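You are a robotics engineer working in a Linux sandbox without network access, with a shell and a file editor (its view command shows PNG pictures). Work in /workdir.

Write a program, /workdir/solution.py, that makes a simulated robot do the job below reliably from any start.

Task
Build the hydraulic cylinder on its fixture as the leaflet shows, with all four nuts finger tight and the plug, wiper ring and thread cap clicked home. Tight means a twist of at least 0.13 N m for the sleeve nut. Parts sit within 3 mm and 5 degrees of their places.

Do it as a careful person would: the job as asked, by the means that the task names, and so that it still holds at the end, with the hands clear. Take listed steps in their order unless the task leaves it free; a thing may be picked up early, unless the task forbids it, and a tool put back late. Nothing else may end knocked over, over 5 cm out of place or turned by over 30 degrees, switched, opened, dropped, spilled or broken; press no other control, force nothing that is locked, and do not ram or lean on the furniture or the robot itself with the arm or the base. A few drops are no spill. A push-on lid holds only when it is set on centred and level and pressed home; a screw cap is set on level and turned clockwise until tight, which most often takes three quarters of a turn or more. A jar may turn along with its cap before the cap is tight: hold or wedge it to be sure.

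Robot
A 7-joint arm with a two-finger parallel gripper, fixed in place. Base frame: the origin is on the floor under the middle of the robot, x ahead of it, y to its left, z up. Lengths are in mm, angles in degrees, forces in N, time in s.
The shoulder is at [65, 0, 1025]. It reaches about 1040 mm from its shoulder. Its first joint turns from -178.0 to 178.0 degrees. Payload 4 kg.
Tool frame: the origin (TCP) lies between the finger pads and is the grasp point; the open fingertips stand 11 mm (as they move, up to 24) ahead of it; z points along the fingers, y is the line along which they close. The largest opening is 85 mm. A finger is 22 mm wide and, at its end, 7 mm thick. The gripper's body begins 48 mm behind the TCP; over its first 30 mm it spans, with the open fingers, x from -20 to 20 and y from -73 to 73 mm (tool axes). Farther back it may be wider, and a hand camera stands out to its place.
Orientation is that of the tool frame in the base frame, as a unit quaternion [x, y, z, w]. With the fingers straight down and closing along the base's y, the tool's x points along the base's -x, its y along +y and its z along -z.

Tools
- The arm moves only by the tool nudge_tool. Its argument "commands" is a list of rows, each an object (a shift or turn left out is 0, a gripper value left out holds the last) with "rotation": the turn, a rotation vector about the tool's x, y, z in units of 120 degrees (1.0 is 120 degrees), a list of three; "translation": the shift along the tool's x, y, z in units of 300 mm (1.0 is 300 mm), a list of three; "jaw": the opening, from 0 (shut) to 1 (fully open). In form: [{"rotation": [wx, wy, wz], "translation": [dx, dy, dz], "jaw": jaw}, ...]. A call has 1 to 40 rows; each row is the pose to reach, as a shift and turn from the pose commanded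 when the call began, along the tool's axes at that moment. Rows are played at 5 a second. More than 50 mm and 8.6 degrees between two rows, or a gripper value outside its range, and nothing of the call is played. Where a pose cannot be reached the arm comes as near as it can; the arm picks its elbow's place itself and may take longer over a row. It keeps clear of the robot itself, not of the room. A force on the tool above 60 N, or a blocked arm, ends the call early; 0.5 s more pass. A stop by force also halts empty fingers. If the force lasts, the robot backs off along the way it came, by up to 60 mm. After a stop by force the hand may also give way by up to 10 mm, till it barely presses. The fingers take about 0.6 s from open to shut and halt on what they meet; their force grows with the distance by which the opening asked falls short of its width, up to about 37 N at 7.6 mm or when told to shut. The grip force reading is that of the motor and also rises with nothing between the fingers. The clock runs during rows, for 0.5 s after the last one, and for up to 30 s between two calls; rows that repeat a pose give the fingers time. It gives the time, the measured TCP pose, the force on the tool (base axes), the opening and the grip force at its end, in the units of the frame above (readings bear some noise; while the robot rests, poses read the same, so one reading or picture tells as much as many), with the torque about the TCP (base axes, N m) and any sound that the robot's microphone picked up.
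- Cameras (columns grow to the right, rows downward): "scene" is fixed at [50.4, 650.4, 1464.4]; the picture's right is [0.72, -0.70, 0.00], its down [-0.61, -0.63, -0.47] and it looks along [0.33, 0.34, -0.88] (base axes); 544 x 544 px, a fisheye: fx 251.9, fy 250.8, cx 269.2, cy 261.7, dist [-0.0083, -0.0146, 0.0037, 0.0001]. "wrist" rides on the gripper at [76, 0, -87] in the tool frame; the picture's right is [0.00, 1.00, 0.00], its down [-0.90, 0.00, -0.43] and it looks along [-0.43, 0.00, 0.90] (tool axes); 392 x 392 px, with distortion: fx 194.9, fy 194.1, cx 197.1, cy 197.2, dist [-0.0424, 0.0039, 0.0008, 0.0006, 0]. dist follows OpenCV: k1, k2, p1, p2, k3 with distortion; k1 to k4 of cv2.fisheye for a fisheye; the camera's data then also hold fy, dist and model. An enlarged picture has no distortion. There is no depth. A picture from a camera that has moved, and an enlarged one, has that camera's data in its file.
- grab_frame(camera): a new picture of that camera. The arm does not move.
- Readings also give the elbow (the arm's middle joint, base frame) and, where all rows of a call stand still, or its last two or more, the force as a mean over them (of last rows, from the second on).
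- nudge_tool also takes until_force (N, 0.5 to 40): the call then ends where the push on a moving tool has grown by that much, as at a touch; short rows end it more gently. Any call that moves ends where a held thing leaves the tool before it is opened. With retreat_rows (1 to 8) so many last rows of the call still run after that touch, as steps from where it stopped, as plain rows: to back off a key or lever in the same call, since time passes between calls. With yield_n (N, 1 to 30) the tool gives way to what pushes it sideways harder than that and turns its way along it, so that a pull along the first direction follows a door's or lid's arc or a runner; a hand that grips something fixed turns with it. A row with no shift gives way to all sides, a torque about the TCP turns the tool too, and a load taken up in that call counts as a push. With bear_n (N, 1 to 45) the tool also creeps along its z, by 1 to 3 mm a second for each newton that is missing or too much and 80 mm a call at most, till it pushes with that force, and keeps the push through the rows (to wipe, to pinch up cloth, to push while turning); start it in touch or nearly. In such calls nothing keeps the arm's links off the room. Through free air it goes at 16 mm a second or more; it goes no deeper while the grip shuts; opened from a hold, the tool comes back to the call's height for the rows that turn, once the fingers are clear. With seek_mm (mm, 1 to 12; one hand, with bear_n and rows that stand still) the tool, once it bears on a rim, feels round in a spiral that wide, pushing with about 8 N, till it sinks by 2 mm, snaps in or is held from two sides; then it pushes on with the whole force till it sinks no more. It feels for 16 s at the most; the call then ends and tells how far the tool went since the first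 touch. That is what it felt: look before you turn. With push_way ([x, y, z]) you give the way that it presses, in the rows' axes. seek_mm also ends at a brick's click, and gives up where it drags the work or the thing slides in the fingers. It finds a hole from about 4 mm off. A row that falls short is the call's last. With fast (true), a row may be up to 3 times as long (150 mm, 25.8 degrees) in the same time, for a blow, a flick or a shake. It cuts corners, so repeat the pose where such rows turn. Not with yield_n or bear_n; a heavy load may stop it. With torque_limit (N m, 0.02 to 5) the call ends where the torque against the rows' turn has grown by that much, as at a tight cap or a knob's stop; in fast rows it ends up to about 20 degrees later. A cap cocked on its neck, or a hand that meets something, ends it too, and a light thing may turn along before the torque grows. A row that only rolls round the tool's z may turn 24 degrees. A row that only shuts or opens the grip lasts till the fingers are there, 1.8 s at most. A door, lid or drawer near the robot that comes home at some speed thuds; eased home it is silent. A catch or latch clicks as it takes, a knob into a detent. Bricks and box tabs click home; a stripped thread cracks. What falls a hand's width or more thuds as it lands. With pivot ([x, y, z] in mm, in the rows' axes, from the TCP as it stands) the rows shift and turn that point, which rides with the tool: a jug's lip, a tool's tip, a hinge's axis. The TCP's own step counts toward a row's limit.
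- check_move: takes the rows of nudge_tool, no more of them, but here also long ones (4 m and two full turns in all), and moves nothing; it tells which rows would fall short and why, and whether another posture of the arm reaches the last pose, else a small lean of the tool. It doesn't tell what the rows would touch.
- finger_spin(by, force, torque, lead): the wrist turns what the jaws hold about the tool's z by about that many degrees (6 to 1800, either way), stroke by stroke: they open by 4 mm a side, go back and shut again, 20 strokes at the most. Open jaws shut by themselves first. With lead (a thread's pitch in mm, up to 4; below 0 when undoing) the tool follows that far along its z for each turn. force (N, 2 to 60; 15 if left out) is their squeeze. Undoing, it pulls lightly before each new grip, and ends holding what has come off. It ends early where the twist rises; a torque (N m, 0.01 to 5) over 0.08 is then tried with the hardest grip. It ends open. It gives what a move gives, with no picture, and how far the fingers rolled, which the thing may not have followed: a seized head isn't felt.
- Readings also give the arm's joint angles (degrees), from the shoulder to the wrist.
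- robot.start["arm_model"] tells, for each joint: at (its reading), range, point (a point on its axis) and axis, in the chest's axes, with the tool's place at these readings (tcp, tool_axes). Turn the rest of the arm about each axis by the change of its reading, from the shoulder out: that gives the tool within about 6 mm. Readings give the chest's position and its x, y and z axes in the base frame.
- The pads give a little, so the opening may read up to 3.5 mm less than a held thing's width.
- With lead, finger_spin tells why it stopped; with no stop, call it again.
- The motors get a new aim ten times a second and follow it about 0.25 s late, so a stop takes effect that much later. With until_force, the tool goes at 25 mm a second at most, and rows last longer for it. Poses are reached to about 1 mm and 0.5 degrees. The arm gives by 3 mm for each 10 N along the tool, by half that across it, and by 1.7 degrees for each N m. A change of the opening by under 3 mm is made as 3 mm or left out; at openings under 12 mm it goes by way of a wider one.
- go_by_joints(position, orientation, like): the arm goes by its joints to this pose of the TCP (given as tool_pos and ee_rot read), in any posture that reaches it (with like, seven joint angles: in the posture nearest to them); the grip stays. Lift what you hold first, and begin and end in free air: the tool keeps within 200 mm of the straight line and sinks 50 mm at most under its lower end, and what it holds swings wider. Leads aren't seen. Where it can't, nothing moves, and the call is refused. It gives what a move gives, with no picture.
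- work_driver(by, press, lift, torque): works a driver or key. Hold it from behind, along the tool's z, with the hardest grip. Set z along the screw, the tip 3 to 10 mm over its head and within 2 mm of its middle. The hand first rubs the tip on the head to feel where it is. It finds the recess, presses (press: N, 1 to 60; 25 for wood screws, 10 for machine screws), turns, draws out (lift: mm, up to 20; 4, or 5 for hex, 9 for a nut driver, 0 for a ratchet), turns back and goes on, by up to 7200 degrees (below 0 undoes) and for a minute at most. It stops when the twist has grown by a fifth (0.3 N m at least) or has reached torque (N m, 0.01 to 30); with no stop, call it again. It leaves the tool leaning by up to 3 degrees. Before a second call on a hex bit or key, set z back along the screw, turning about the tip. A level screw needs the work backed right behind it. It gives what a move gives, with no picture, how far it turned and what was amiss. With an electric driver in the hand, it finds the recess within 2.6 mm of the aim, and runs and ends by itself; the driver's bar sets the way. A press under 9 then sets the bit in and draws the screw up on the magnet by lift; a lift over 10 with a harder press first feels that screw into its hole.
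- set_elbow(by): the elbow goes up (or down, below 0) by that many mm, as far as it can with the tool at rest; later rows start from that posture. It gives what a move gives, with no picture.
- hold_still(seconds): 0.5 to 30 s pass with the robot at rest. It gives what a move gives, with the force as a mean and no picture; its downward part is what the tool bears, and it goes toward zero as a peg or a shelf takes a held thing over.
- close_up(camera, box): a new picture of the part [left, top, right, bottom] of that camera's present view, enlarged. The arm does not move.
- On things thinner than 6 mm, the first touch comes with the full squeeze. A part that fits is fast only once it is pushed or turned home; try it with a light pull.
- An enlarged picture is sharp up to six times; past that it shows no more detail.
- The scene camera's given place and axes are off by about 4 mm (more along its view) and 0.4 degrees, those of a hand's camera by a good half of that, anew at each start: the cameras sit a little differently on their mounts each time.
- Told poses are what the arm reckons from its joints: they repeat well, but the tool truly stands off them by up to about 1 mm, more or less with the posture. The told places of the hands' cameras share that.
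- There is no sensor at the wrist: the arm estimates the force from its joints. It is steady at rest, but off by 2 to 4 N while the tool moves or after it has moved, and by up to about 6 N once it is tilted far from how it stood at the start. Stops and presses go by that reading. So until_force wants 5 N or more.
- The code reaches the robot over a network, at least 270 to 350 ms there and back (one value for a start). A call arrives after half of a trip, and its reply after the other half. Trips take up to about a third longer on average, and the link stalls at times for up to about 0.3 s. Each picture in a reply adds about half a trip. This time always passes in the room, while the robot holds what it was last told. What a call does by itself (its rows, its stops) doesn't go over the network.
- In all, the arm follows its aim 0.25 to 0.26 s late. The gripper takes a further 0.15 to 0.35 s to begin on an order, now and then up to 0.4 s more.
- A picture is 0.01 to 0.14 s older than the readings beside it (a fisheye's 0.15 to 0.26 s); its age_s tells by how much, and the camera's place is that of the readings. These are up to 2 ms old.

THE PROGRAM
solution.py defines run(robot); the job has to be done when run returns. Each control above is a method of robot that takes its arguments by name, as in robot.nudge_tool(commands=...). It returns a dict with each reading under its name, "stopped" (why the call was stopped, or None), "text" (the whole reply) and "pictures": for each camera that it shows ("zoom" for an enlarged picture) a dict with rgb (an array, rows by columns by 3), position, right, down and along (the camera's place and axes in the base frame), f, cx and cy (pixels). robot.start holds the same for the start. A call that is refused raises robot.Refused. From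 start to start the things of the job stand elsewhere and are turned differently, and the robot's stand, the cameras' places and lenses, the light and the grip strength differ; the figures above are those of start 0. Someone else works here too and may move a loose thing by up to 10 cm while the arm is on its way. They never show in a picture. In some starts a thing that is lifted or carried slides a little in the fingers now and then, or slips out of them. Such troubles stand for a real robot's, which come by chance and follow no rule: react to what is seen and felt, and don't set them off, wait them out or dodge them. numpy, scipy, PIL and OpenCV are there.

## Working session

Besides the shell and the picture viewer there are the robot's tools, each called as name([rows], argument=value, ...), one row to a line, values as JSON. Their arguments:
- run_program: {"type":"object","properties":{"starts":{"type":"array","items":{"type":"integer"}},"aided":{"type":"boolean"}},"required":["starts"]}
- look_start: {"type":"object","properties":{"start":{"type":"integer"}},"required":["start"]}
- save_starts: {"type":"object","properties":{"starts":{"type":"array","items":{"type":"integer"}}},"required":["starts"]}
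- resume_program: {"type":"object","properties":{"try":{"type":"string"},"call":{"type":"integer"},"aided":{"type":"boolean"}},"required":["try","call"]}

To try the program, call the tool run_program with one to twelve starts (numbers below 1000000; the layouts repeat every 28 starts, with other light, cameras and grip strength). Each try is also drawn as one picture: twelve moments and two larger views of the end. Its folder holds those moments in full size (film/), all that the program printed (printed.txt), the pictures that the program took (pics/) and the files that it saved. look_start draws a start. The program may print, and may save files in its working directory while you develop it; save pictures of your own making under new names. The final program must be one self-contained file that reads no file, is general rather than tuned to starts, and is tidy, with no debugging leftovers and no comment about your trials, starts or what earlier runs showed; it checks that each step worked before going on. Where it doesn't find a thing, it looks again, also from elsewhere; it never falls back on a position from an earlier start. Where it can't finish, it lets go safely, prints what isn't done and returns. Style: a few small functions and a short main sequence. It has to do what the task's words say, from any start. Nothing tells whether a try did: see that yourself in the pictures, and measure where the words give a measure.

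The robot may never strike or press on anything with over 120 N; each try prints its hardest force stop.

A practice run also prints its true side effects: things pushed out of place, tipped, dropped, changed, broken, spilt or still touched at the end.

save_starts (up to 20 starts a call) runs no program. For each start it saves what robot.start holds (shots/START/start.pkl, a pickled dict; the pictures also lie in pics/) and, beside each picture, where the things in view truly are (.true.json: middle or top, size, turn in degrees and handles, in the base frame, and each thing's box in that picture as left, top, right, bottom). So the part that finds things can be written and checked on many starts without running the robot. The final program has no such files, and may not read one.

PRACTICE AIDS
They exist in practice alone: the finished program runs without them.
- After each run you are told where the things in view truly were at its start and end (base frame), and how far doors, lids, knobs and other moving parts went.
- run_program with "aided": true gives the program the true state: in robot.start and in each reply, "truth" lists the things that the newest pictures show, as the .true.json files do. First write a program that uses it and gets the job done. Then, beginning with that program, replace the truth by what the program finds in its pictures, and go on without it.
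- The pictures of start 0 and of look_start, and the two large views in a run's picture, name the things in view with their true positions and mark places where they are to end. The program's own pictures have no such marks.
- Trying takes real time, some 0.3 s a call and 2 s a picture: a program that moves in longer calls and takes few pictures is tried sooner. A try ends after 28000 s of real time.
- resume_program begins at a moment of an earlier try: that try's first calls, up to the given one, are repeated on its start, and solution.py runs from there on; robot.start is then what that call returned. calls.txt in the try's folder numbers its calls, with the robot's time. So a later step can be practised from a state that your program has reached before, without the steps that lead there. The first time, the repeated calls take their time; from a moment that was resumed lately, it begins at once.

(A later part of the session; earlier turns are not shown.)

run_program(starts=[49,51,53,54], aided=true)

```text
start 49: the program crashed; ended at 66 s after 24 calls; force stops 0; side effects: none; picture: runs/025_start49/film.png
truly, at the start (base frame, mm): cylinder barrel middle [389.0, 493.0, 775.0], turned 68.0 degrees; piston rod middle [644.0, 434.0, 808.0], turned 88.0 degrees; stop tube middle [359.0, 314.0, 751.0], turned -148.0 degrees; gland bush middle [436.0, 737.0, 749.0], turned 32.0 degrees; head cap middle [418.0, 151.0, 754.0], turned -20.0 degrees; sleeve nut middle [325.0, 387.0, 750.0], turned 126.0 degrees; sleeve nut middle [469.0, 525.0, 750.0], turned -20.0 degrees; sleeve nut middle [667.0, 50.0, 750.0], turned -2.0 degrees; sleeve nut middle [611.0, 371.0, 750.0], turned 23.0 degrees; wiper ring middle [369.0, 2.0, 745.0],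 turned -166.0 degrees; port plug middle [580.0, 261.0, 750.0], turned 28.0 degrees; thread cap middle [601.0, 220.0, 749.0], turned 94.0 degrees
truly, at the end (base frame, mm): cylinder barrel middle [389.0, 493.0, 775.0], turned 68.0 degrees; piston rod middle [644.0, 434.0, 808.0], turned 88.0 degrees; stop tube middle [359.0, 314.0, 751.0], turned -148.0 degrees; gland bush middle [436.0, 737.0, 749.0], turned 32.0 degrees; head cap middle [418.0, 151.0, 754.0], turned -20.0 degrees; sleeve nut middle [325.0, 387.0, 750.0], turned 126.0 degrees; sleeve nut middle [469.0, 525.0, 750.0], turned -20.0 degrees; sleeve nut middle [667.0, 50.0, 750.0], turned -2.0 degrees; sleeve nut middle [611.0, 371.0, 750.0], turned 23.0 degrees; wiper ring middle [369.0, 2.0, 745.0], turned -166.0 degrees; port plug middle [580.0, 261.0, 750.0], turned 28.0 degrees; thread cap middle [601.0, 220.0, 749.0], turned 94.0 degrees
Traceback (most recent call last):
  File "solution.py", line 1265, in run
    bench=Bench(Arm(SPY)); arm=bench.arm
  File "solution.py", line 1242, in _binit
    def _binit(self,arm): arm.robot.bench=self; _bench_init(self,arm); LOG('    FIX',self.fixture[:3,3].round(2).tolist(),round(yaw_of(self.fixture),2),arm.mount[:3,3].round(2).tolist(),turn_of(arm.mount).round(2).tolist())
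                                                ~~~~~~~~~~~^^^^^^^^^^
  File "solution.py", line 730, in __init__
    self.survey(None)
    ~~~~~~~~~~~^^^^^^
  File "solution.py", line 776, in survey
    self.inspect(apply(self.fixture, (x, y, 10)), 185, 470, wanted, (0, 0, 25, -25)[self.surveys % 4])
    ~~~~~~~~~~~~^^^^^^^^^^^^^^^^^^^^^^^^^^^^^^^^^^^^^^^^^^^^^^^^^^^^^^^^^^^^^^^^^^^^^^^^^^^^^^^^^^^^^^
  File "solution.py", line 757, in inspect
    found = spot_parts(picture, painted, self, wanted)
  File "solution.py", line 703, in spot_parts
    part = name_blob(picture, outline, painted, bench, wanted) if area < 14000 and abs(x) < 620 and abs(y) < 330 else None
           ~~~~~~~~~^^^^^^^^^^^^^^^^^^^^^^^^^^^^^^^^^^^^^^^^^^
  File "solution.py", line 681, in name_blob
    part = match([picture], name, (*place[:2], bench.level + height), tilt, radius / scale + 8, 1.5)
  File "solution.py", line 659, in match
    return Part(name, *fit(pictures, shape, best_match(pictures, shape, poses, reach, step)))
                                            ~~~~~~~~~~^^^^^^^^^^^^^^^^^^^^^^^^^^^^^^^^^^^^^
  File "solution.py", line 331, in best_match
    scores = sum(scan(picture, shape, poses, offsets, step) for picture in pictures)
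  File "solution.py", line 331, in <genexpr>
    scores = sum(scan(picture, shape, poses, offsets, step) for picture in pictures)
                 ~~~~^^^^^^^^^^^^^^^^^^^^^^^^^^^^^^^^^^^^^^
  File "solution.py", line 323, in scan
    found = cv2.remap(edges, f * x / depth + cx, f * y / depth + cy, cv2.INTER_LINEAR)
cv2.error: OpenCV(4.12.0) /io/opencv/modules/imgproc/src/imgwarp.cpp:1713: error: (-215:Assertion failed) dst.cols < SHRT_MAX && dst.rows < SHRT_MAX && src.cols < SHRT_MAX && src.rows < SHRT_MAX in function 'remap'

start 51: the program crashed; ended at 74 s after 28 calls; force stops 0; side effects: none; picture: runs/025_start51/film.png
truly, at the start (base frame, mm): barrel seal middle [168.0, 478.0, 754.0], turned -21.0 degrees; cylinder barrel middle [428.0, 637.0, 775.0], turned 39.0 degrees; piston rod middle [231.0, 750.0, 808.0], turned 132.0 degrees; stop tube middle [110.0, 797.0, 751.0], turned 166.0 degrees; gland bush middle [292.0, 672.0, 749.0], turned 51.0 degrees; head cap middle [511.0, 333.0, 754.0], turned 49.0 degrees; sleeve nut middle [365.0, 603.0, 750.0], turned 101.0 degrees; sleeve nut middle [444.0, 266.0, 750.0], turned 133.0 degrees; sleeve nut middle [283.0, 414.0, 750.0], turned -106.0 degrees; sleeve nut middle [572.0, 472.0, 750.0], turned 139.0 degrees; wiper ring middle [387.0, 316.0, 745.0], turned -172.0 degrees; port plug middle [302.0, 467.0, 750.0], turned -161.0 degrees; thread cap middle [590.0, 298.0, 749.0], turned 158.0 degrees
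truly, at the end (base frame, mm): barrel seal middle [168.0, 478.0, 754.0], turned -21.0 degrees; cylinder barrel middle [428.0, 637.0, 775.0], turned 39.0 degrees; piston rod middle [231.0, 750.0, 808.0], turned 132.0 degrees; stop tube middle [110.0, 797.0, 751.0], turned 166.0 degrees; gland bush middle [292.0, 672.0, 749.0], turned 51.0 degrees; head cap middle [511.0, 333.0, 754.0], turned 49.0 degrees; sleeve nut middle [365.0, 603.0, 750.0], turned 101.0 degrees; sleeve nut middle [444.0, 266.0, 750.0], turned 133.0 degrees; sleeve nut middle [283.0, 414.0, 750.0], turned -106.0 degrees; sleeve nut middle [572.0, 472.0, 750.0], turned 139.0 degrees; wiper ring middle [387.0, 316.0, 745.0], turned -172.0 degrees; port plug middle [302.0, 467.0, 750.0], turned -161.0 degrees; thread cap middle [590.0, 298.0, 749.0], turned 158.0 degrees; cylinder leaflet middle [481.0, 829.0, 873.0], turned -37.0 degrees; seal rest middle [168.0, 478.0, 746.0], turned -21.0 degrees
Traceback (most recent call last):
  File "solution.py", line 1265, in run
    bench=Bench(Arm(SPY)); arm=bench.arm
  File "solution.py", line 1242, in _binit
    def _binit(self,arm): arm.robot.bench=self; _bench_init(self,arm); LOG('    FIX',self.fixture[:3,3].round(2).tolist(),round(yaw_of(self.fixture),2),arm.mount[:3,3].round(2).tolist(),turn_of(arm.mount).round(2).tolist())
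                                                ~~~~~~~~~~~^^^^^^^^^^
  File "solution.py", line 730, in __init__
    self.survey(None)
    ~~~~~~~~~~~^^^^^^
  File "solution.py", line 776, in survey
    self.inspect(apply(self.fixture, (x, y, 10)), 185, 470, wanted, (0, 0, 25, -25)[self.surveys % 4])
    ~~~~~~~~~~~~^^^^^^^^^^^^^^^^^^^^^^^^^^^^^^^^^^^^^^^^^^^^^^^^^^^^^^^^^^^^^^^^^^^^^^^^^^^^^^^^^^^^^^
  File "solution.py", line 757, in inspect
    found = spot_parts(picture, painted, self, wanted)
  File "solution.py", line 703, in spot_parts
    part = name_blob(picture, outline, painted, bench, wanted) if area < 14000 and abs(x) < 620 and abs(y) < 330 else None
           ~~~~~~~~~^^^^^^^^^^^^^^^^^^^^^^^^^^^^^^^^^^^^^^^^^^
  File "solution.py", line 681, in name_blob
    part = match([picture], name, (*place[:2], bench.level + height), tilt, radius / scale + 8, 1.5)
  File "solution.py", line 659, in match
    return Part(name, *fit(pictures, shape, best_match(pictures, shape, poses, reach, step)))
                                            ~~~~~~~~~~^^^^^^^^^^^^^^^^^^^^^^^^^^^^^^^^^^^^^
  File "solution.py", line 331, in best_match
    scores = sum(scan(picture, shape, poses, offsets, step) for picture in pictures)
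  File "solution.py", line 331, in <genexpr>
    scores = sum(scan(picture, shape, poses, offsets, step) for picture in pictures)
                 ~~~~^^^^^^^^^^^^^^^^^^^^^^^^^^^^^^^^^^^^^^
  File "solution.py", line 323, in scan
    found = cv2.remap(edges, f * x / depth + cx, f * y / depth + cy, cv2.INTER_LINEAR)
cv2.error: OpenCV(4.12.0) /io/opencv/modules/imgproc/src/imgwarp.cpp:1713: error: (-215:Assertion failed) dst.cols < SHRT_MAX && dst.rows < SHRT_MAX && src.cols < SHRT_MAX && src.rows < SHRT_MAX in function 'remap'

start 53: the program crashed; ended at 85 s after 28 calls; force stops 0; side effects: none; picture: runs/025_start53/film.png
truly, at the start (base frame, mm): barrel seal middle [428.0, 488.0, 754.0], turned -100.0 degrees; cylinder barrel middle [332.0, 720.0, 775.0], turned 8.0 degrees; piston rod middle [513.0, 555.0, 808.0], turned -131.0 degrees; stop tube middle [590.0, 384.0, 751.0], turned -7.0 degrees; gland bush middle [613.0, 547.0, 749.0], turned -161.0 degrees; head cap middle [547.0, 173.0, 754.0], turned -169.0 degrees; sleeve nut middle [680.0, 158.0, 750.0], turned -15.0 degrees; sleeve nut middle [416.0, 30.0, 750.0], turned -66.0 degrees; sleeve nut middle [363.0, 344.0, 750.0], turned 145.0 degrees; sleeve nut middle [435.0, 148.0, 750.0], turned 12.0 degrees; wiper ring middle [367.0, -15.0, 745.0], turned -40.0 degrees; port plug middle [638.0, 281.0, 750.0], turned 55.0 degrees; thread cap middle [307.0, 315.0, 749.0], turned -154.0 degrees; seal rest middle [428.0, 488.0, 746.0], turned -100.0 degrees
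truly, at the end (base frame, mm): barrel seal middle [428.0, 488.0, 754.0], turned -100.0 degrees; cylinder barrel middle [332.0, 720.0, 775.0], turned 8.0 degrees; piston rod middle [513.0, 555.0, 808.0], turned -131.0 degrees; stop tube middle [590.0, 384.0, 751.0], turned -7.0 degrees; gland bush middle [613.0, 547.0, 749.0], turned -161.0 degrees; head cap middle [547.0, 173.0, 754.0], turned -169.0 degrees; sleeve nut middle [680.0, 158.0, 750.0], turned -15.0 degrees; sleeve nut middle [416.0, 30.0, 750.0], turned -66.0 degrees; sleeve nut middle [363.0, 344.0, 750.0], turned 145.0 degrees; sleeve nut middle [435.0, 148.0, 750.0], turned 12.0 degrees; wiper ring middle [367.0, -15.0, 745.0], turned -40.0 degrees; port plug middle [638.0, 281.0, 750.0], turned 55.0 degrees; thread cap middle [307.0, 315.0, 749.0], turned -154.0 degrees; cylinder leaflet middle [788.0, 428.0, 873.0], turned -93.0 degrees; seal rest middle [428.0, 488.0, 746.0], turned -100.0 degrees
Traceback (most recent call last):
  File "solution.py", line 1265, in run
    bench=Bench(Arm(SPY)); arm=bench.arm
  File "solution.py", line 1242, in _binit
    def _binit(self,arm): arm.robot.bench=self; _bench_init(self,arm); LOG('    FIX',self.fixture[:3,3].round(2).tolist(),round(yaw_of(self.fixture),2),arm.mount[:3,3].round(2).tolist(),turn_of(arm.mount).round(2).tolist())
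                                                ~~~~~~~~~~~^^^^^^^^^^
  File "solution.py", line 730, in __init__
    self.survey(None)
    ~~~~~~~~~~~^^^^^^
  File "solution.py", line 776, in survey
    self.inspect(apply(self.fixture, (x, y, 10)), 185, 470, wanted, (0, 0, 25, -25)[self.surveys % 4])
    ~~~~~~~~~~~~^^^^^^^^^^^^^^^^^^^^^^^^^^^^^^^^^^^^^^^^^^^^^^^^^^^^^^^^^^^^^^^^^^^^^^^^^^^^^^^^^^^^^^
  File "solution.py", line 757, in inspect
    found = spot_parts(picture, painted, self, wanted)
  File "solution.py", line 703, in spot_parts
    part = name_blob(picture, outline, painted, bench, wanted) if area < 14000 and abs(x) < 620 and abs(y) < 330 else None
           ~~~~~~~~~^^^^^^^^^^^^^^^^^^^^^^^^^^^^^^^^^^^^^^^^^^
  File "solution.py", line 681, in name_blob
    part = match([picture], name, (*place[:2], bench.level + height), tilt, radius / scale + 8, 1.5)
  File "solution.py", line 659, in match
    return Part(name, *fit(pictures, shape, best_match(pictures, shape, poses, reach, step)))
                                            ~~~~~~~~~~^^^^^^^^^^^^^^^^^^^^^^^^^^^^^^^^^^^^^
  File "solution.py", line 331, in best_match
    scores = sum(scan(picture, shape, poses, offsets, step) for picture in pictures)
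  File "solution.py", line 331, in <genexpr>
    scores = sum(scan(picture, shape, poses, offsets, step) for picture in pictures)
                 ~~~~^^^^^^^^^^^^^^^^^^^^^^^^^^^^^^^^^^^^^^
  File "solution.py", line 323, in scan
    found = cv2.remap(edges, f * x / depth + cx, f * y / depth + cy, cv2.INTER_LINEAR)
cv2.error: OpenCV(4.12.0) /io/opencv/modules/imgproc/src/imgwarp.cpp:1713: error: (-215:Assertion failed) dst.cols < SHRT_MAX && dst.rows < SHRT_MAX && src.cols < SHRT_MAX && src.rows < SHRT_MAX in function 'remap'

start 54: the program crashed; ended at 66 s after 24 calls; force stops 0; side effects: none; picture: runs/025_start54/film.png
truly, at the start (base frame, mm): barrel seal middle [136.0, 590.0, 754.0], turned -23.0 degrees; cylinder barrel middle [284.0, 746.0, 775.0], turned -167.0 degrees; piston rod middle [151.0, 776.0, 808.0], turned 108.0 degrees; stop tube middle [101.0, 449.0, 751.0], turned 169.0 degrees; gland bush middle [22.0, 678.0, 749.0], turned 24.0 degrees; head cap middle [481.0, 281.0, 754.0], turned -165.0 degrees; sleeve nut middle [290.0, 317.0, 750.0], turned -93.0 degrees; sleeve nut middle [391.0, 362.0, 750.0], turned 164.0 degrees; sleeve nut middle [302.0, 373.0, 750.0], turned -60.0 degrees; sleeve nut middle [272.0, 253.0, 750.0], turned -59.0 degrees; wiper ring middle [459.0, 502.0, 745.0], turned -40.0 degrees; port plug middle [602.0, 353.0, 750.0], turned 84.0 degrees; thread cap middle [616.0, 233.0, 749.0], turned 97.0 degrees; seal rest middle [136.0, 590.0, 746.0], turned -23.0 degrees
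truly, at the end (base frame, mm): barrel seal middle [136.0, 590.0, 754.0], turned -23.0 degrees; cylinder barrel middle [284.0, 746.0, 775.0], turned -167.0 degrees; piston rod middle [151.0, 776.0, 808.0], turned 108.0 degrees; stop tube middle [101.0, 449.0, 751.0], turned 169.0 degrees; gland bush middle [22.0, 678.0, 749.0], turned 24.0 degrees; head cap middle [481.0, 281.0, 754.0], turned -165.0 degrees; sleeve nut middle [290.0, 317.0, 750.0], turned -93.0 degrees; sleeve nut middle [391.0, 362.0, 750.0], turned 164.0 degrees; sleeve nut middle [302.0, 373.0, 750.0], turned -60.0 degrees; sleeve nut middle [272.0, 253.0, 750.0], turned -59.0 degrees; wiper ring middle [459.0, 502.0, 745.0], turned -40.0 degrees; port plug middle [602.0, 353.0, 750.0], turned 84.0 degrees; thread cap middle [616.0, 233.0, 749.0], turned 97.0 degrees
Traceback (most recent call last):
  File "solution.py", line 1265, in run
    bench=Bench(Arm(SPY)); arm=bench.arm
  File "solution.py", line 1242, in _binit
    def _binit(self,arm): arm.robot.bench=self; _bench_init(self,arm); LOG('    FIX',self.fixture[:3,3].round(2).tolist(),round(yaw_of(self.fixture),2),arm.mount[:3,3].round(2).tolist(),turn_of(arm.mount).round(2).tolist())
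                                                ~~~~~~~~~~~^^^^^^^^^^
  File "solution.py", line 730, in __init__
    self.survey(None)
    ~~~~~~~~~~~^^^^^^
  File "solution.py", line 776, in survey
    self.inspect(apply(self.fixture, (x, y, 10)), 185, 470, wanted, (0, 0, 25, -25)[self.surveys % 4])
    ~~~~~~~~~~~~^^^^^^^^^^^^^^^^^^^^^^^^^^^^^^^^^^^^^^^^^^^^^^^^^^^^^^^^^^^^^^^^^^^^^^^^^^^^^^^^^^^^^^
  File "solution.py", line 757, in inspect
    found = spot_parts(picture, painted, self, wanted)
  File "solution.py", line 703, in spot_parts
    part = name_blob(picture, outline, painted, bench, wanted) if area < 14000 and abs(x) < 620 and abs(y) < 330 else None
           ~~~~~~~~~^^^^^^^^^^^^^^^^^^^^^^^^^^^^^^^^^^^^^^^^^^
  File "solution.py", line 681, in name_blob
    part = match([picture], name, (*place[:2], bench.level + height), tilt, radius / scale + 8, 1.5)
  File "solution.py", line 659, in match
    return Part(name, *fit(pictures, shape, best_match(pictures, shape, poses, reach, step)))
                                            ~~~~~~~~~~^^^^^^^^^^^^^^^^^^^^^^^^^^^^^^^^^^^^^
  File "solution.py", line 331, in best_match
    scores = sum(scan(picture, shape, poses, offsets, step) for picture in pictures)
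  File "solution.py", line 331, in <genexpr>
    scores = sum(scan(picture, shape, poses, offsets, step) for picture in pictures)
                 ~~~~^^^^^^^^^^^^^^^^^^^^^^^^^^^^^^^^^^^^^^
  File "solution.py", line 323, in scan
    found = cv2.remap(edges, f * x / depth + cx, f * y / depth + cy, cv2.INTER_LINEAR)
cv2.error: OpenCV(4.12.0) /io/opencv/modules/imgproc/src/imgwarp.cpp:1713: error: (-215:Assertion failed) dst.cols < SHRT_MAX && dst.rows < SHRT_MAX && src.cols < SHRT_MAX && src.rows < SHRT_MAX in function 'remap'
```

```bash
cd /workdir; ls; wc -l src/*.py dev/*; cat src/a_geometry.py src/b_vision.py
```

```text
dev
pics
runs
shots
solution.py
src
src_v1
start0
v
   236 src/a_geometry.py
   140 src/b_vision.py
   160 src/c_arm.py
    89 src/d_find.py
    85 src/d_parts.py
   128 src/e_bench.py
   200 src/f_handle.py
   167 src/g_build.py
    17 dev/aid.py
     7 dev/ds.py
    13 dev/e1.py
    19 dev/e10.py
    24 dev/e11.py
    26 dev/e12.py
    29 dev/e13.py
    12 dev/e14.py
    26 dev/e15.py
    14 dev/e16.py
    28 dev/e17.py
    35 dev/e18.py
    32 dev/e2.py
    19 dev/e3.py
    17 dev/e4.py
    14 dev/e5.py
    19 dev/e6.py
    11 dev/e7.py
     5 dev/e8.py
    19 dev/e9.py
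    52 dev/ef.py
    18 dev/fing.py
    32 dev/fitfix.py
    73 dev/fitparts.py
    15 dev/lay.py
    24 dev/ld.py
     2 dev/lg.sh
    43 dev/lib0.py
    82 dev/lib1.py
     5 dev/main.py
     1 dev/mk.sh
    14 dev/mont.py
     7 dev/oracle.py
     4 dev/pv.py
    12 dev/sheet0.py
     6 dev/t1.py
    13 dev/t10.py
     9 dev/t2.py
     8 dev/t3.py
    33 dev/t4.py
    13 dev/t5.py
    40 dev/t6.py
     6 dev/t7.py
    11 dev/t8.py
    11 dev/t9.py
    25 dev/tri.py
    38 dev/wrap.py
    48 dev/x0.py
  2236 total
"""Builds the hydraulic cylinder on its fixture, in the order of the leaflet.

Poses are 4x4 matrices in the base frame (mm). A part's frame sits in the middle of its foot,
z along its axis. Parts are found by matching their outlines to the wrist camera's pictures.
"""
import re
from dataclasses import dataclass
from itertools import product

import cv2
import numpy as np
from numpy.linalg import inv, norm
from scipy.optimize import least_squares
from scipy.spatial import cKDTree
from scipy.spatial.transform import Rotation


class Failed(Exception):
    """A step did not work out."""


class Lost(Failed):
    """A part is not where it should be, in the fingers or on the bench."""


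# ---------------------------------------------------------------- poses

def frame(position=(0, 0, 0), turn=(0, 0, 0)):
    """A pose from a position and a rotation vector in degrees."""
    pose = np.eye(4)
    pose[:3, :3] = cv2.Rodrigues(np.radians(np.array(turn, float)))[0]
    pose[:3, 3] = position
    return pose


def upright(position, yaw=0):
    return frame(position, (0, 0, yaw))


def pointing(position, yaw, lean=0):
    """Fingers down, the camera on the side `yaw`, the fingertips leaning towards that side."""
    return upright(position, yaw) @ frame(turn=(0, -lean, 0)) @ frame(turn=(180, 0, 0))


def raised(pose, by):
    return frame((0, 0, by)) @ pose


def apply(pose, points):
    return np.asarray(points, float) @ pose[:3, :3].T + pose[:3, 3]


def turn_of(pose):
    return Rotation.from_matrix(pose[:3, :3]).as_rotvec(degrees=True)


def yaw_of(pose):
    return np.degrees(np.arctan2(pose[1, 0], pose[0, 0]))


def wrap(angle, period=360):
    return (angle + period / 2) % period - period / 2


def direction(angle):
    angle = np.radians(angle)
    return np.stack([np.cos(angle), np.sin(angle), 0 * angle], -1)


def grid(reach, step):
    """Offsets in the plane, within `reach` of the origin."""
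    ticks = np.arange(-(reach // step), reach // step + 1) * step
    points = np.stack(np.meshgrid(ticks, ticks, [0]), -1).reshape(-1, 3)
    return points[norm(points, axis=1) <= reach]


# ---------------------------------------------------------------- shapes

class Lathe:
    """A body or a bore: a round or many-sided section whose (radius, height) follow a profile."""

    def __init__(self, *profile, sides=0, at=(0, 0), squash=1, bore=False):
        self.radii, self.heights = np.array(profile, float).T
        self.sides, self.bore = sides, bore
        self.at, self.scale = np.array([*at, 0.0]), np.array([1, squash, 1])

    def holds(self, points, margin):
        local = (points - self.at) / self.scale
        if self.sides:
            distance = (local @ direction(np.arange(self.sides) * 360 / self.sides).T).max(-1)
        else:
            distance = np.hypot(local[..., 0], local[..., 1])
        below, above = (np.interp(local[..., 2] + step, self.heights, self.radii, left=-1, right=-1)
                        for step in (-margin, margin))
        return distance < (np.minimum if margin > 0 else np.maximum)(below, above) - margin

    def rim(self, radius, height, span=0.8):
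        """Points and tangents round one section, over `span` of each side."""
        if self.sides:
            count = int(np.clip(radius / 2.5, 6, 14))
            angles = np.repeat(np.arange(self.sides) * 360 / self.sides, count)
            along = np.tile(np.linspace(-span, span, count), self.sides) * np.tan(np.pi / self.sides)
        else:
            angles = np.linspace(0, 360, int(np.clip(4 * radius, 20, 60)), endpoint=False)
            along = 0 * angles
        tangents = direction(angles + 90)
        points = radius * (direction(angles) + along[:, None] * tangents) * self.scale
        return points + self.at + (0, 0, height), tangents

    def edges(self, eye):
        """Its rims, and the flanks that outline a round body as seen from `eye`."""
        found = [self.rim(*corner) for corner in zip(self.radii, self.heights)]
        toward = eye - self.at
        for i in np.flatnonzero(np.diff(self.heights) > 4) if not (self.bore or self.sides) else ():
            low, high = self.heights[i:i + 2]
            heights = np.linspace(low, high, int(np.clip(high - low, 6, 24)))[1:-1]
            radii = np.interp(heights, self.heights, self.radii)
            for side in (-1, 1):
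                graze = np.arccos(np.minimum(radii / max(norm(toward[:2]), 1e-6), 1))
                points = radii[:, None] * direction(np.degrees(np.arctan2(toward[1], toward[0]) + side * graze))
                found.append((points + self.at + heights[:, None] * (0, 0, 1), np.tile((0, 0, 1.0), (len(heights), 1))))
        return found


class Shape:
    """Bodies with bores taken out of them. It looks the same after a turn by `period` about its axis."""

    def __init__(self, *lathes, period=1):
        self.lathes, self.period = lathes, period
        self.height = max(lathe.heights[-1] for lathe in lathes)
        self.hull = np.vstack([lathe.rim(np.interp(z, lathe.heights, lathe.radii), z, 1)[0][::2]
                               for lathe in lathes if not lathe.bore
                               for z in np.r_[np.arange(lathe.heights[0], lathe.heights[-1], 8), lathe.heights - 0.01]])
        self.radius = norm(self.hull[:, :2], axis=1).max()
        self.size = np.hypot(self.radius, self.height / 2)

    def holds(self, points):
        inside = np.zeros(points.shape[:-1], bool)
        for lathe in self.lathes:
            inside = inside & ~lathe.holds(points, -0.15) if lathe.bore else inside | lathe.holds(points, 0.15)
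        return inside

    def resting(self, place, turned):
        """Its pose on a level surface with its middle over `place`, turned like the pose `turned`."""
        pose = frame(turn=turn_of(turned)) @ frame((0, 0, -self.height / 2))
        return frame(place) @ raised(pose, -apply(pose, self.hull)[:, 2].min())

    def edges(self, eye):
        """Points and tangents of the edges that the shape doesn't hide from `eye`."""
        points, tangents = map(np.vstack, zip(*(edge for lathe in self.lathes for edge in lathe.edges(eye))))
        seen = ~self.holds(sight_lines(points, eye, 2 * self.size)).any(1)
        return points[seen], tangents[seen]


def sight_lines(points, eye, length=150):
    rays = eye - points
    steps = np.r_[np.geomspace(0.4, 16, 16), np.arange(20, min(length, 150), 4)]
    return points[:, None] + (rays / norm(rays, axis=1, keepdims=True))[:, None] * steps[:, None]


TIE_RODS = ((30, 30), (-30, -30), (30, -30), (-30, 30))
PORT = (82, 0)
FIXTURE = Shape(
    Lathe((92.5, 7.9), (92.5, 8), sides=4, at=(22.4, 0), squash=55 / 92.5),
    Lathe((40, 8), (40, 32), sides=4),
    Lathe((19.6, 32), (19.6, 41), (18.25, 44)),
    Lathe((10.5, 30), (10.5, 36.8), at=PORT),
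    *(Lathe((4.8, 32), (4.8, 140.3), (4, 141.3), at=rod) for rod in TIE_RODS),
    Lathe((7, 36.7), (7, 36.8), at=PORT, bore=True))
SHAPES = {
    "port plug": Shape(Lathe((5.1, 0), (6, 1.5), (6, 9), (9.4, 9), (9.4, 20.2), (8.6, 21))),
    "barrel seal": Shape(Lathe((24.4, 0), (24.4, 5)), Lathe((20.4, 0), (20.4, 5), bore=True)),
    "cylinder barrel": Shape(Lathe((24.5, 0), (24.5, 70)), Lathe((20, 0), (20, 70), bore=True)),
    "piston rod": Shape(Lathe((19.4, 0), (19.4, 5.5), (19.4, 10.5), (19.4, 16), (8, 16), (8, 121), (6.5, 123), (4.9, 123),
                              (4.9, 135), (4.2, 136))),
    "stop tube": Shape(Lathe((14.8, 0), (14.8, 22)), Lathe((8.5, 0), (8.5, 21), (9.3, 22), bore=True)),
    "gland bush": Shape(Lathe((18.4, 0), (19.6, 3), (19.6, 8), (24.4, 8), (24.4, 17)),
                        Lathe((8.4, 0), (8.4, 16), (9.3, 17), bore=True)),
    "head cap": Shape(Lathe((40, 0), (40, 16.5), sides=4), Lathe((14, 16.5), (14, 28)),
                      Lathe((8.6, 16.5), (8.6, 28), bore=True),
                      *(Lathe((5.5, 0), (5.5, 16.5), at=rod, bore=True) for rod in TIE_RODS), period=90),
    "sleeve nut": Shape(Lathe((8.6, 0), (8.6, 20), sides=6), Lathe((5.15, 0), (5.15, 20), bore=True), period=60),
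    "wiper ring": Shape(Lathe((13, 0), (13, 10)), Lathe((8.4, 0), (8.4, 9), (9.3, 10), bore=True)),
    "thread cap": Shape(Lathe((9, 0), (9, 18), (8, 19)), Lathe((5.2, 0), (5.2, 15), bore=True)),
    "seal rest": Shape(Lathe((12, 0), (12, 12), sides=4, squash=38 / 12), period=180),
}


@dataclass(eq=False)
class Part:
    name: str
    pose: np.ndarray
    score: float = 1

    @property
    def shape(self):
        return SHAPES[self.name]

    @property
    def foot(self):
        return self.pose[:3, 3]

    @property
    def middle(self):
        return apply(self.pose, (0, 0, self.shape.height / 2))

    @property
    def yaw(self):
        return np.degrees(np.arctan2(-self.pose[0, 1], self.pose[1, 1]))

    @property
    def tilt(self):
        return np.degrees(np.arccos(np.clip(self.pose[2, 2], -1, 1)))

    @property
    def hull(self):
        return apply(self.pose, self.shape.hull)


def fingertip(gap):
    """How far the fingertips stand ahead of the TCP at this opening."""
    return np.sqrt(57.15 ** 2 - (gap / 2 - 5.1) ** 2) - 32.6


def hand_boxes(gap):
    """The hand as boxes (low corner, high corner) in the tool frame."""
    y, z = gap / 2, fingertip(gap)
    finger = [((-11, y, z - 12), (11, y + 7, z)),
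              ((-11, y, z - 42), (11, y + 13, z - 12)),
              ((-20, y, -56), (20, y + 34, z - 42)),
              ((-20, 0, -85), (20, max(y + 32, 64), -50))]
    mirrored = [((low[0], -high[1], low[2]), (high[0], -low[1], high[2])) for low, high in finger]
    body = [((-40, -40, -200), (40, 40, -85)), ((-65, -18, -135), (-35, 18, -78)),
            ((60, -18, -125), (102, 18, -78)), ((35, -50, -170), (85, 50, -125)), ((-55, -55, -370), (55, 55, -200))]
    return np.array(finger + mirrored + body, float)


# ---------------------------------------------------------------- pictures

class Picture:
    """An enlarged picture of the wrist camera, with the hand's pose and opening at that time."""

    def __init__(self, data, tool, gap, mount):
        self.told = np.eye(4)
        self.told[:3] = np.column_stack([data[key] for key in ("right", "down", "along", "position")])
        self.camera, self.tool, self.gap, self.others = self.told @ mount, tool, gap, []
        self.f, self.centre = data["f"], np.array([data["cx"], data["cy"]])
        self.rgb = data["rgb"].astype(np.float32)
        self.soft = cv2.GaussianBlur(np.sqrt(self.rgb / 255), (0, 0), 0.8)

    def project(self, points, camera=None):
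        local = apply(inv(self.camera if camera is None else camera), points)
        return local[..., :2] / np.maximum(local[..., 2:], 1) * self.f + self.centre

    def shows(self, pixels):
        return ((pixels > 3) & (pixels < np.array(self.rgb.shape[1::-1]) - 4)).all(-1)

    def pixels_per_mm(self, point):
        return self.f / norm(point - self.camera[:3, 3])

    def outline(self, shape, pose):
        """The shape's edges that neither it, other parts nor the fingers hide: points, and normals in the picture."""
        eye = self.camera[:3, 3]
        points, tangents = shape.edges(apply(inv(pose), eye))
        start, end = apply(inv(self.tool) @ pose, points)[:, None, None], apply(inv(self.tool), eye)
        walls = (hand_boxes(self.gap)[:8] - start) / (end - start)
        hidden = (np.maximum(walls.min(2).max(2), 0.003) < walls.max(2).min(2)).any(1)
        for part in (part for part in self.others if part.shape is not shape):
            hidden |= part.shape.holds(sight_lines(apply(inv(part.pose) @ pose, points), apply(inv(part.pose), eye))).any(1)
        points, tangents = points[~hidden], tangents[~hidden]
        run = self.project(apply(pose, points + 0.1 * tangents)) - self.project(apply(pose, points))
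        return points, run[:, ::-1] * (1, -1) / np.maximum(norm(run, axis=1, keepdims=True), 1e-9)

    def silhouette(self, shape, pose, margin=0):
        mask = np.zeros(self.rgb.shape[:2], np.uint8)
        for lathe in (lathe for lathe in shape.lathes if not lathe.bore):
            rims = [self.project(apply(pose, lathe.rim(*corner, 1)[0])) for corner in zip(lathe.radii, lathe.heights)]
            for pair in zip(rims, rims[1:]):
                cv2.fillConvexPoly(mask, cv2.convexHull(np.vstack(pair).round().astype(np.int32)), 1)
        return cv2.dilate(mask, np.ones((2 * margin + 1,) * 2)) > 0

    def ground(self, pixel, height):
        """The point at this height that the pixel shows."""
        ray = self.camera[:3, :3] @ np.r_[(pixel - self.centre) / self.f, 1]
        return self.camera[:3, 3] + ray * (height - self.camera[2, 3]) / ray[2]

    def edge_field(self, blur):
        """Per pixel the edge's direction as cosine and sine of twice its angle, fading on weak edges."""
        dx, dy = (cv2.Sobel(self.soft, -1, *order, scale=1 / 8) for order in ((1, 0), (0, 1)))
        xx, yy, xy = (dx * dx).sum(2), (dy * dy).sum(2), (dx * dy).sum(2)
        return cv2.GaussianBlur(np.dstack([xx - yy, 2 * xy]) / (xx + yy + 0.015 ** 2)[..., None], (0, 0), blur)

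    def nearest_edges(self, pixels, normals, reach):
        """Where an edge lies along each normal, and whether there is one."""
        steps = np.arange(-reach - 1, reach + 1.1, 0.5)
        line = sample(self.soft, pixels[:, None] + steps[:, None] * normals[:, None], cv2.INTER_CUBIC)
        slope, steps = norm(line[:, 2:] - line[:, :-2], axis=2), steps[2:-2]
        before, here, after = slope[:, :-2], slope[:, 1:-1], slope[:, 2:]
        appeal = ((here >= before) & (here >= after) & (here > 0.018)) * np.minimum(here, 0.06)
        best = np.arange(len(pixels)), np.argmax(appeal * np.exp(-(steps / reach) ** 2), 1)
        fraction = (after - before)[best] / np.maximum((2 * here - before - after)[best], 1e-9)
        offsets = steps[best[1]] + 0.25 * np.clip(fraction, -1, 1)
        return pixels + offsets[:, None] * normals, (appeal[best] > 0) & self.shows(pixels)


def sample(image, pixels, how=cv2.INTER_LINEAR):
    return cv2.remap(image, pixels.astype(np.float32), None, how)


def scan(picture, shape, poses, offsets, step):
    """How well the outline agrees with the picture's edges, for each pose (rows) and shift (columns)."""
    edges = picture.edge_field(max(0.4 * step * picture.pixels_per_mm(poses[0][:3, 3]), 0.5))
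    shifts = (offsets @ picture.camera[:3, :3]).T.astype(np.float32)[..., None]
    f, (cx, cy) = np.float32(picture.f), picture.centre.astype(np.float32)
    scores = np.zeros((len(poses), len(offsets)))
    for row, pose in zip(scores, poses):
        points, normals = picture.outline(shape, pose)
        if len(points):
            every = slice(None, None, len(points) // 120 + 1)
            x, y, depth = apply(inv(picture.camera) @ pose, points[every]).T.astype(np.float32)[:, None] + shifts
            nx, ny = normals[every].T
            wanted = np.c_[nx * nx - ny * ny, 2 * nx * ny].astype(np.float32)
            found = cv2.remap(edges, f * x / depth + cx, f * y / depth + cy, cv2.INTER_LINEAR)
            row[:] = found.reshape(len(offsets), -1) @ wanted.ravel() / len(wanted)
    return scores


def best_match(pictures, shape, poses, reach, step):
    """The best of the poses, shifted sideways by `reach` at most."""
    offsets = grid(reach, step)
    scores = sum(scan(picture, shape, poses, offsets, step) for picture in pictures)
    row, column = np.unravel_index(scores.argmax(), scores.shape)
    return frame(offsets[column]) @ poses[row]


def fit(pictures, shape, pose, spread=(1, 1, 0.05, 0.01, 0.01, 3), reaches=(4, 3, 2, 1.5)):
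    """Refines a pose on the edges. `spread` tells how far it may shift and turn along the base's axes.

    Returns the pose and the share of the outline that was found.
    """
    spread, middle = np.array(spread, float), apply(pose, (0, 0, shape.height / 2))

    def moved(x):
        return frame(middle + x[:3], x[3:]) @ frame(-middle) @ pose

    def misses(x):
        return np.concatenate([((picture.project(apply(moved(x), points)) - edges) * normals).sum(1)
                               for picture, points, edges, normals in matches])

    x, share = np.zeros(6), 0
    for reach in reaches:
        matches, total = [], 0
        for picture in pictures:
            points, normals = picture.outline(shape, moved(x))
            if len(points):
                pixels = picture.project(apply(moved(x), points))
                edges, found = picture.nearest_edges(pixels, normals, reach)
                matches.append((picture, points[found], edges[found], normals[found]))
                total += max(picture.shows(pixels).sum(), 25)
        if not total:
            break
        for _ in range(3):
            miss = misses(x)
            slopes = np.array([misses(x + step) - miss for step in np.eye(6) * 1e-3]) * 1e3
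            weighted = slopes / (reach ** 2 / 4 + 4 * miss ** 2)
            x = x - np.linalg.solve(weighted @ slopes.T + np.diag(spread ** -2), weighted @ miss + x / spread ** 2)
        share = (abs(misses(x)) < 1).sum() / total
    return moved(x), share


def flatten(picture, pose, half, step):
    """The picture laid onto the x-y plane of `pose`: colours, and the points they belong to."""
    x, y = np.meshgrid(*(np.arange(-size, size + step / 2, step) for size in half))
    points = apply(pose, np.dstack([x, y, 0 * x]))
    return sample(picture.rgb, picture.project(points)), points
```

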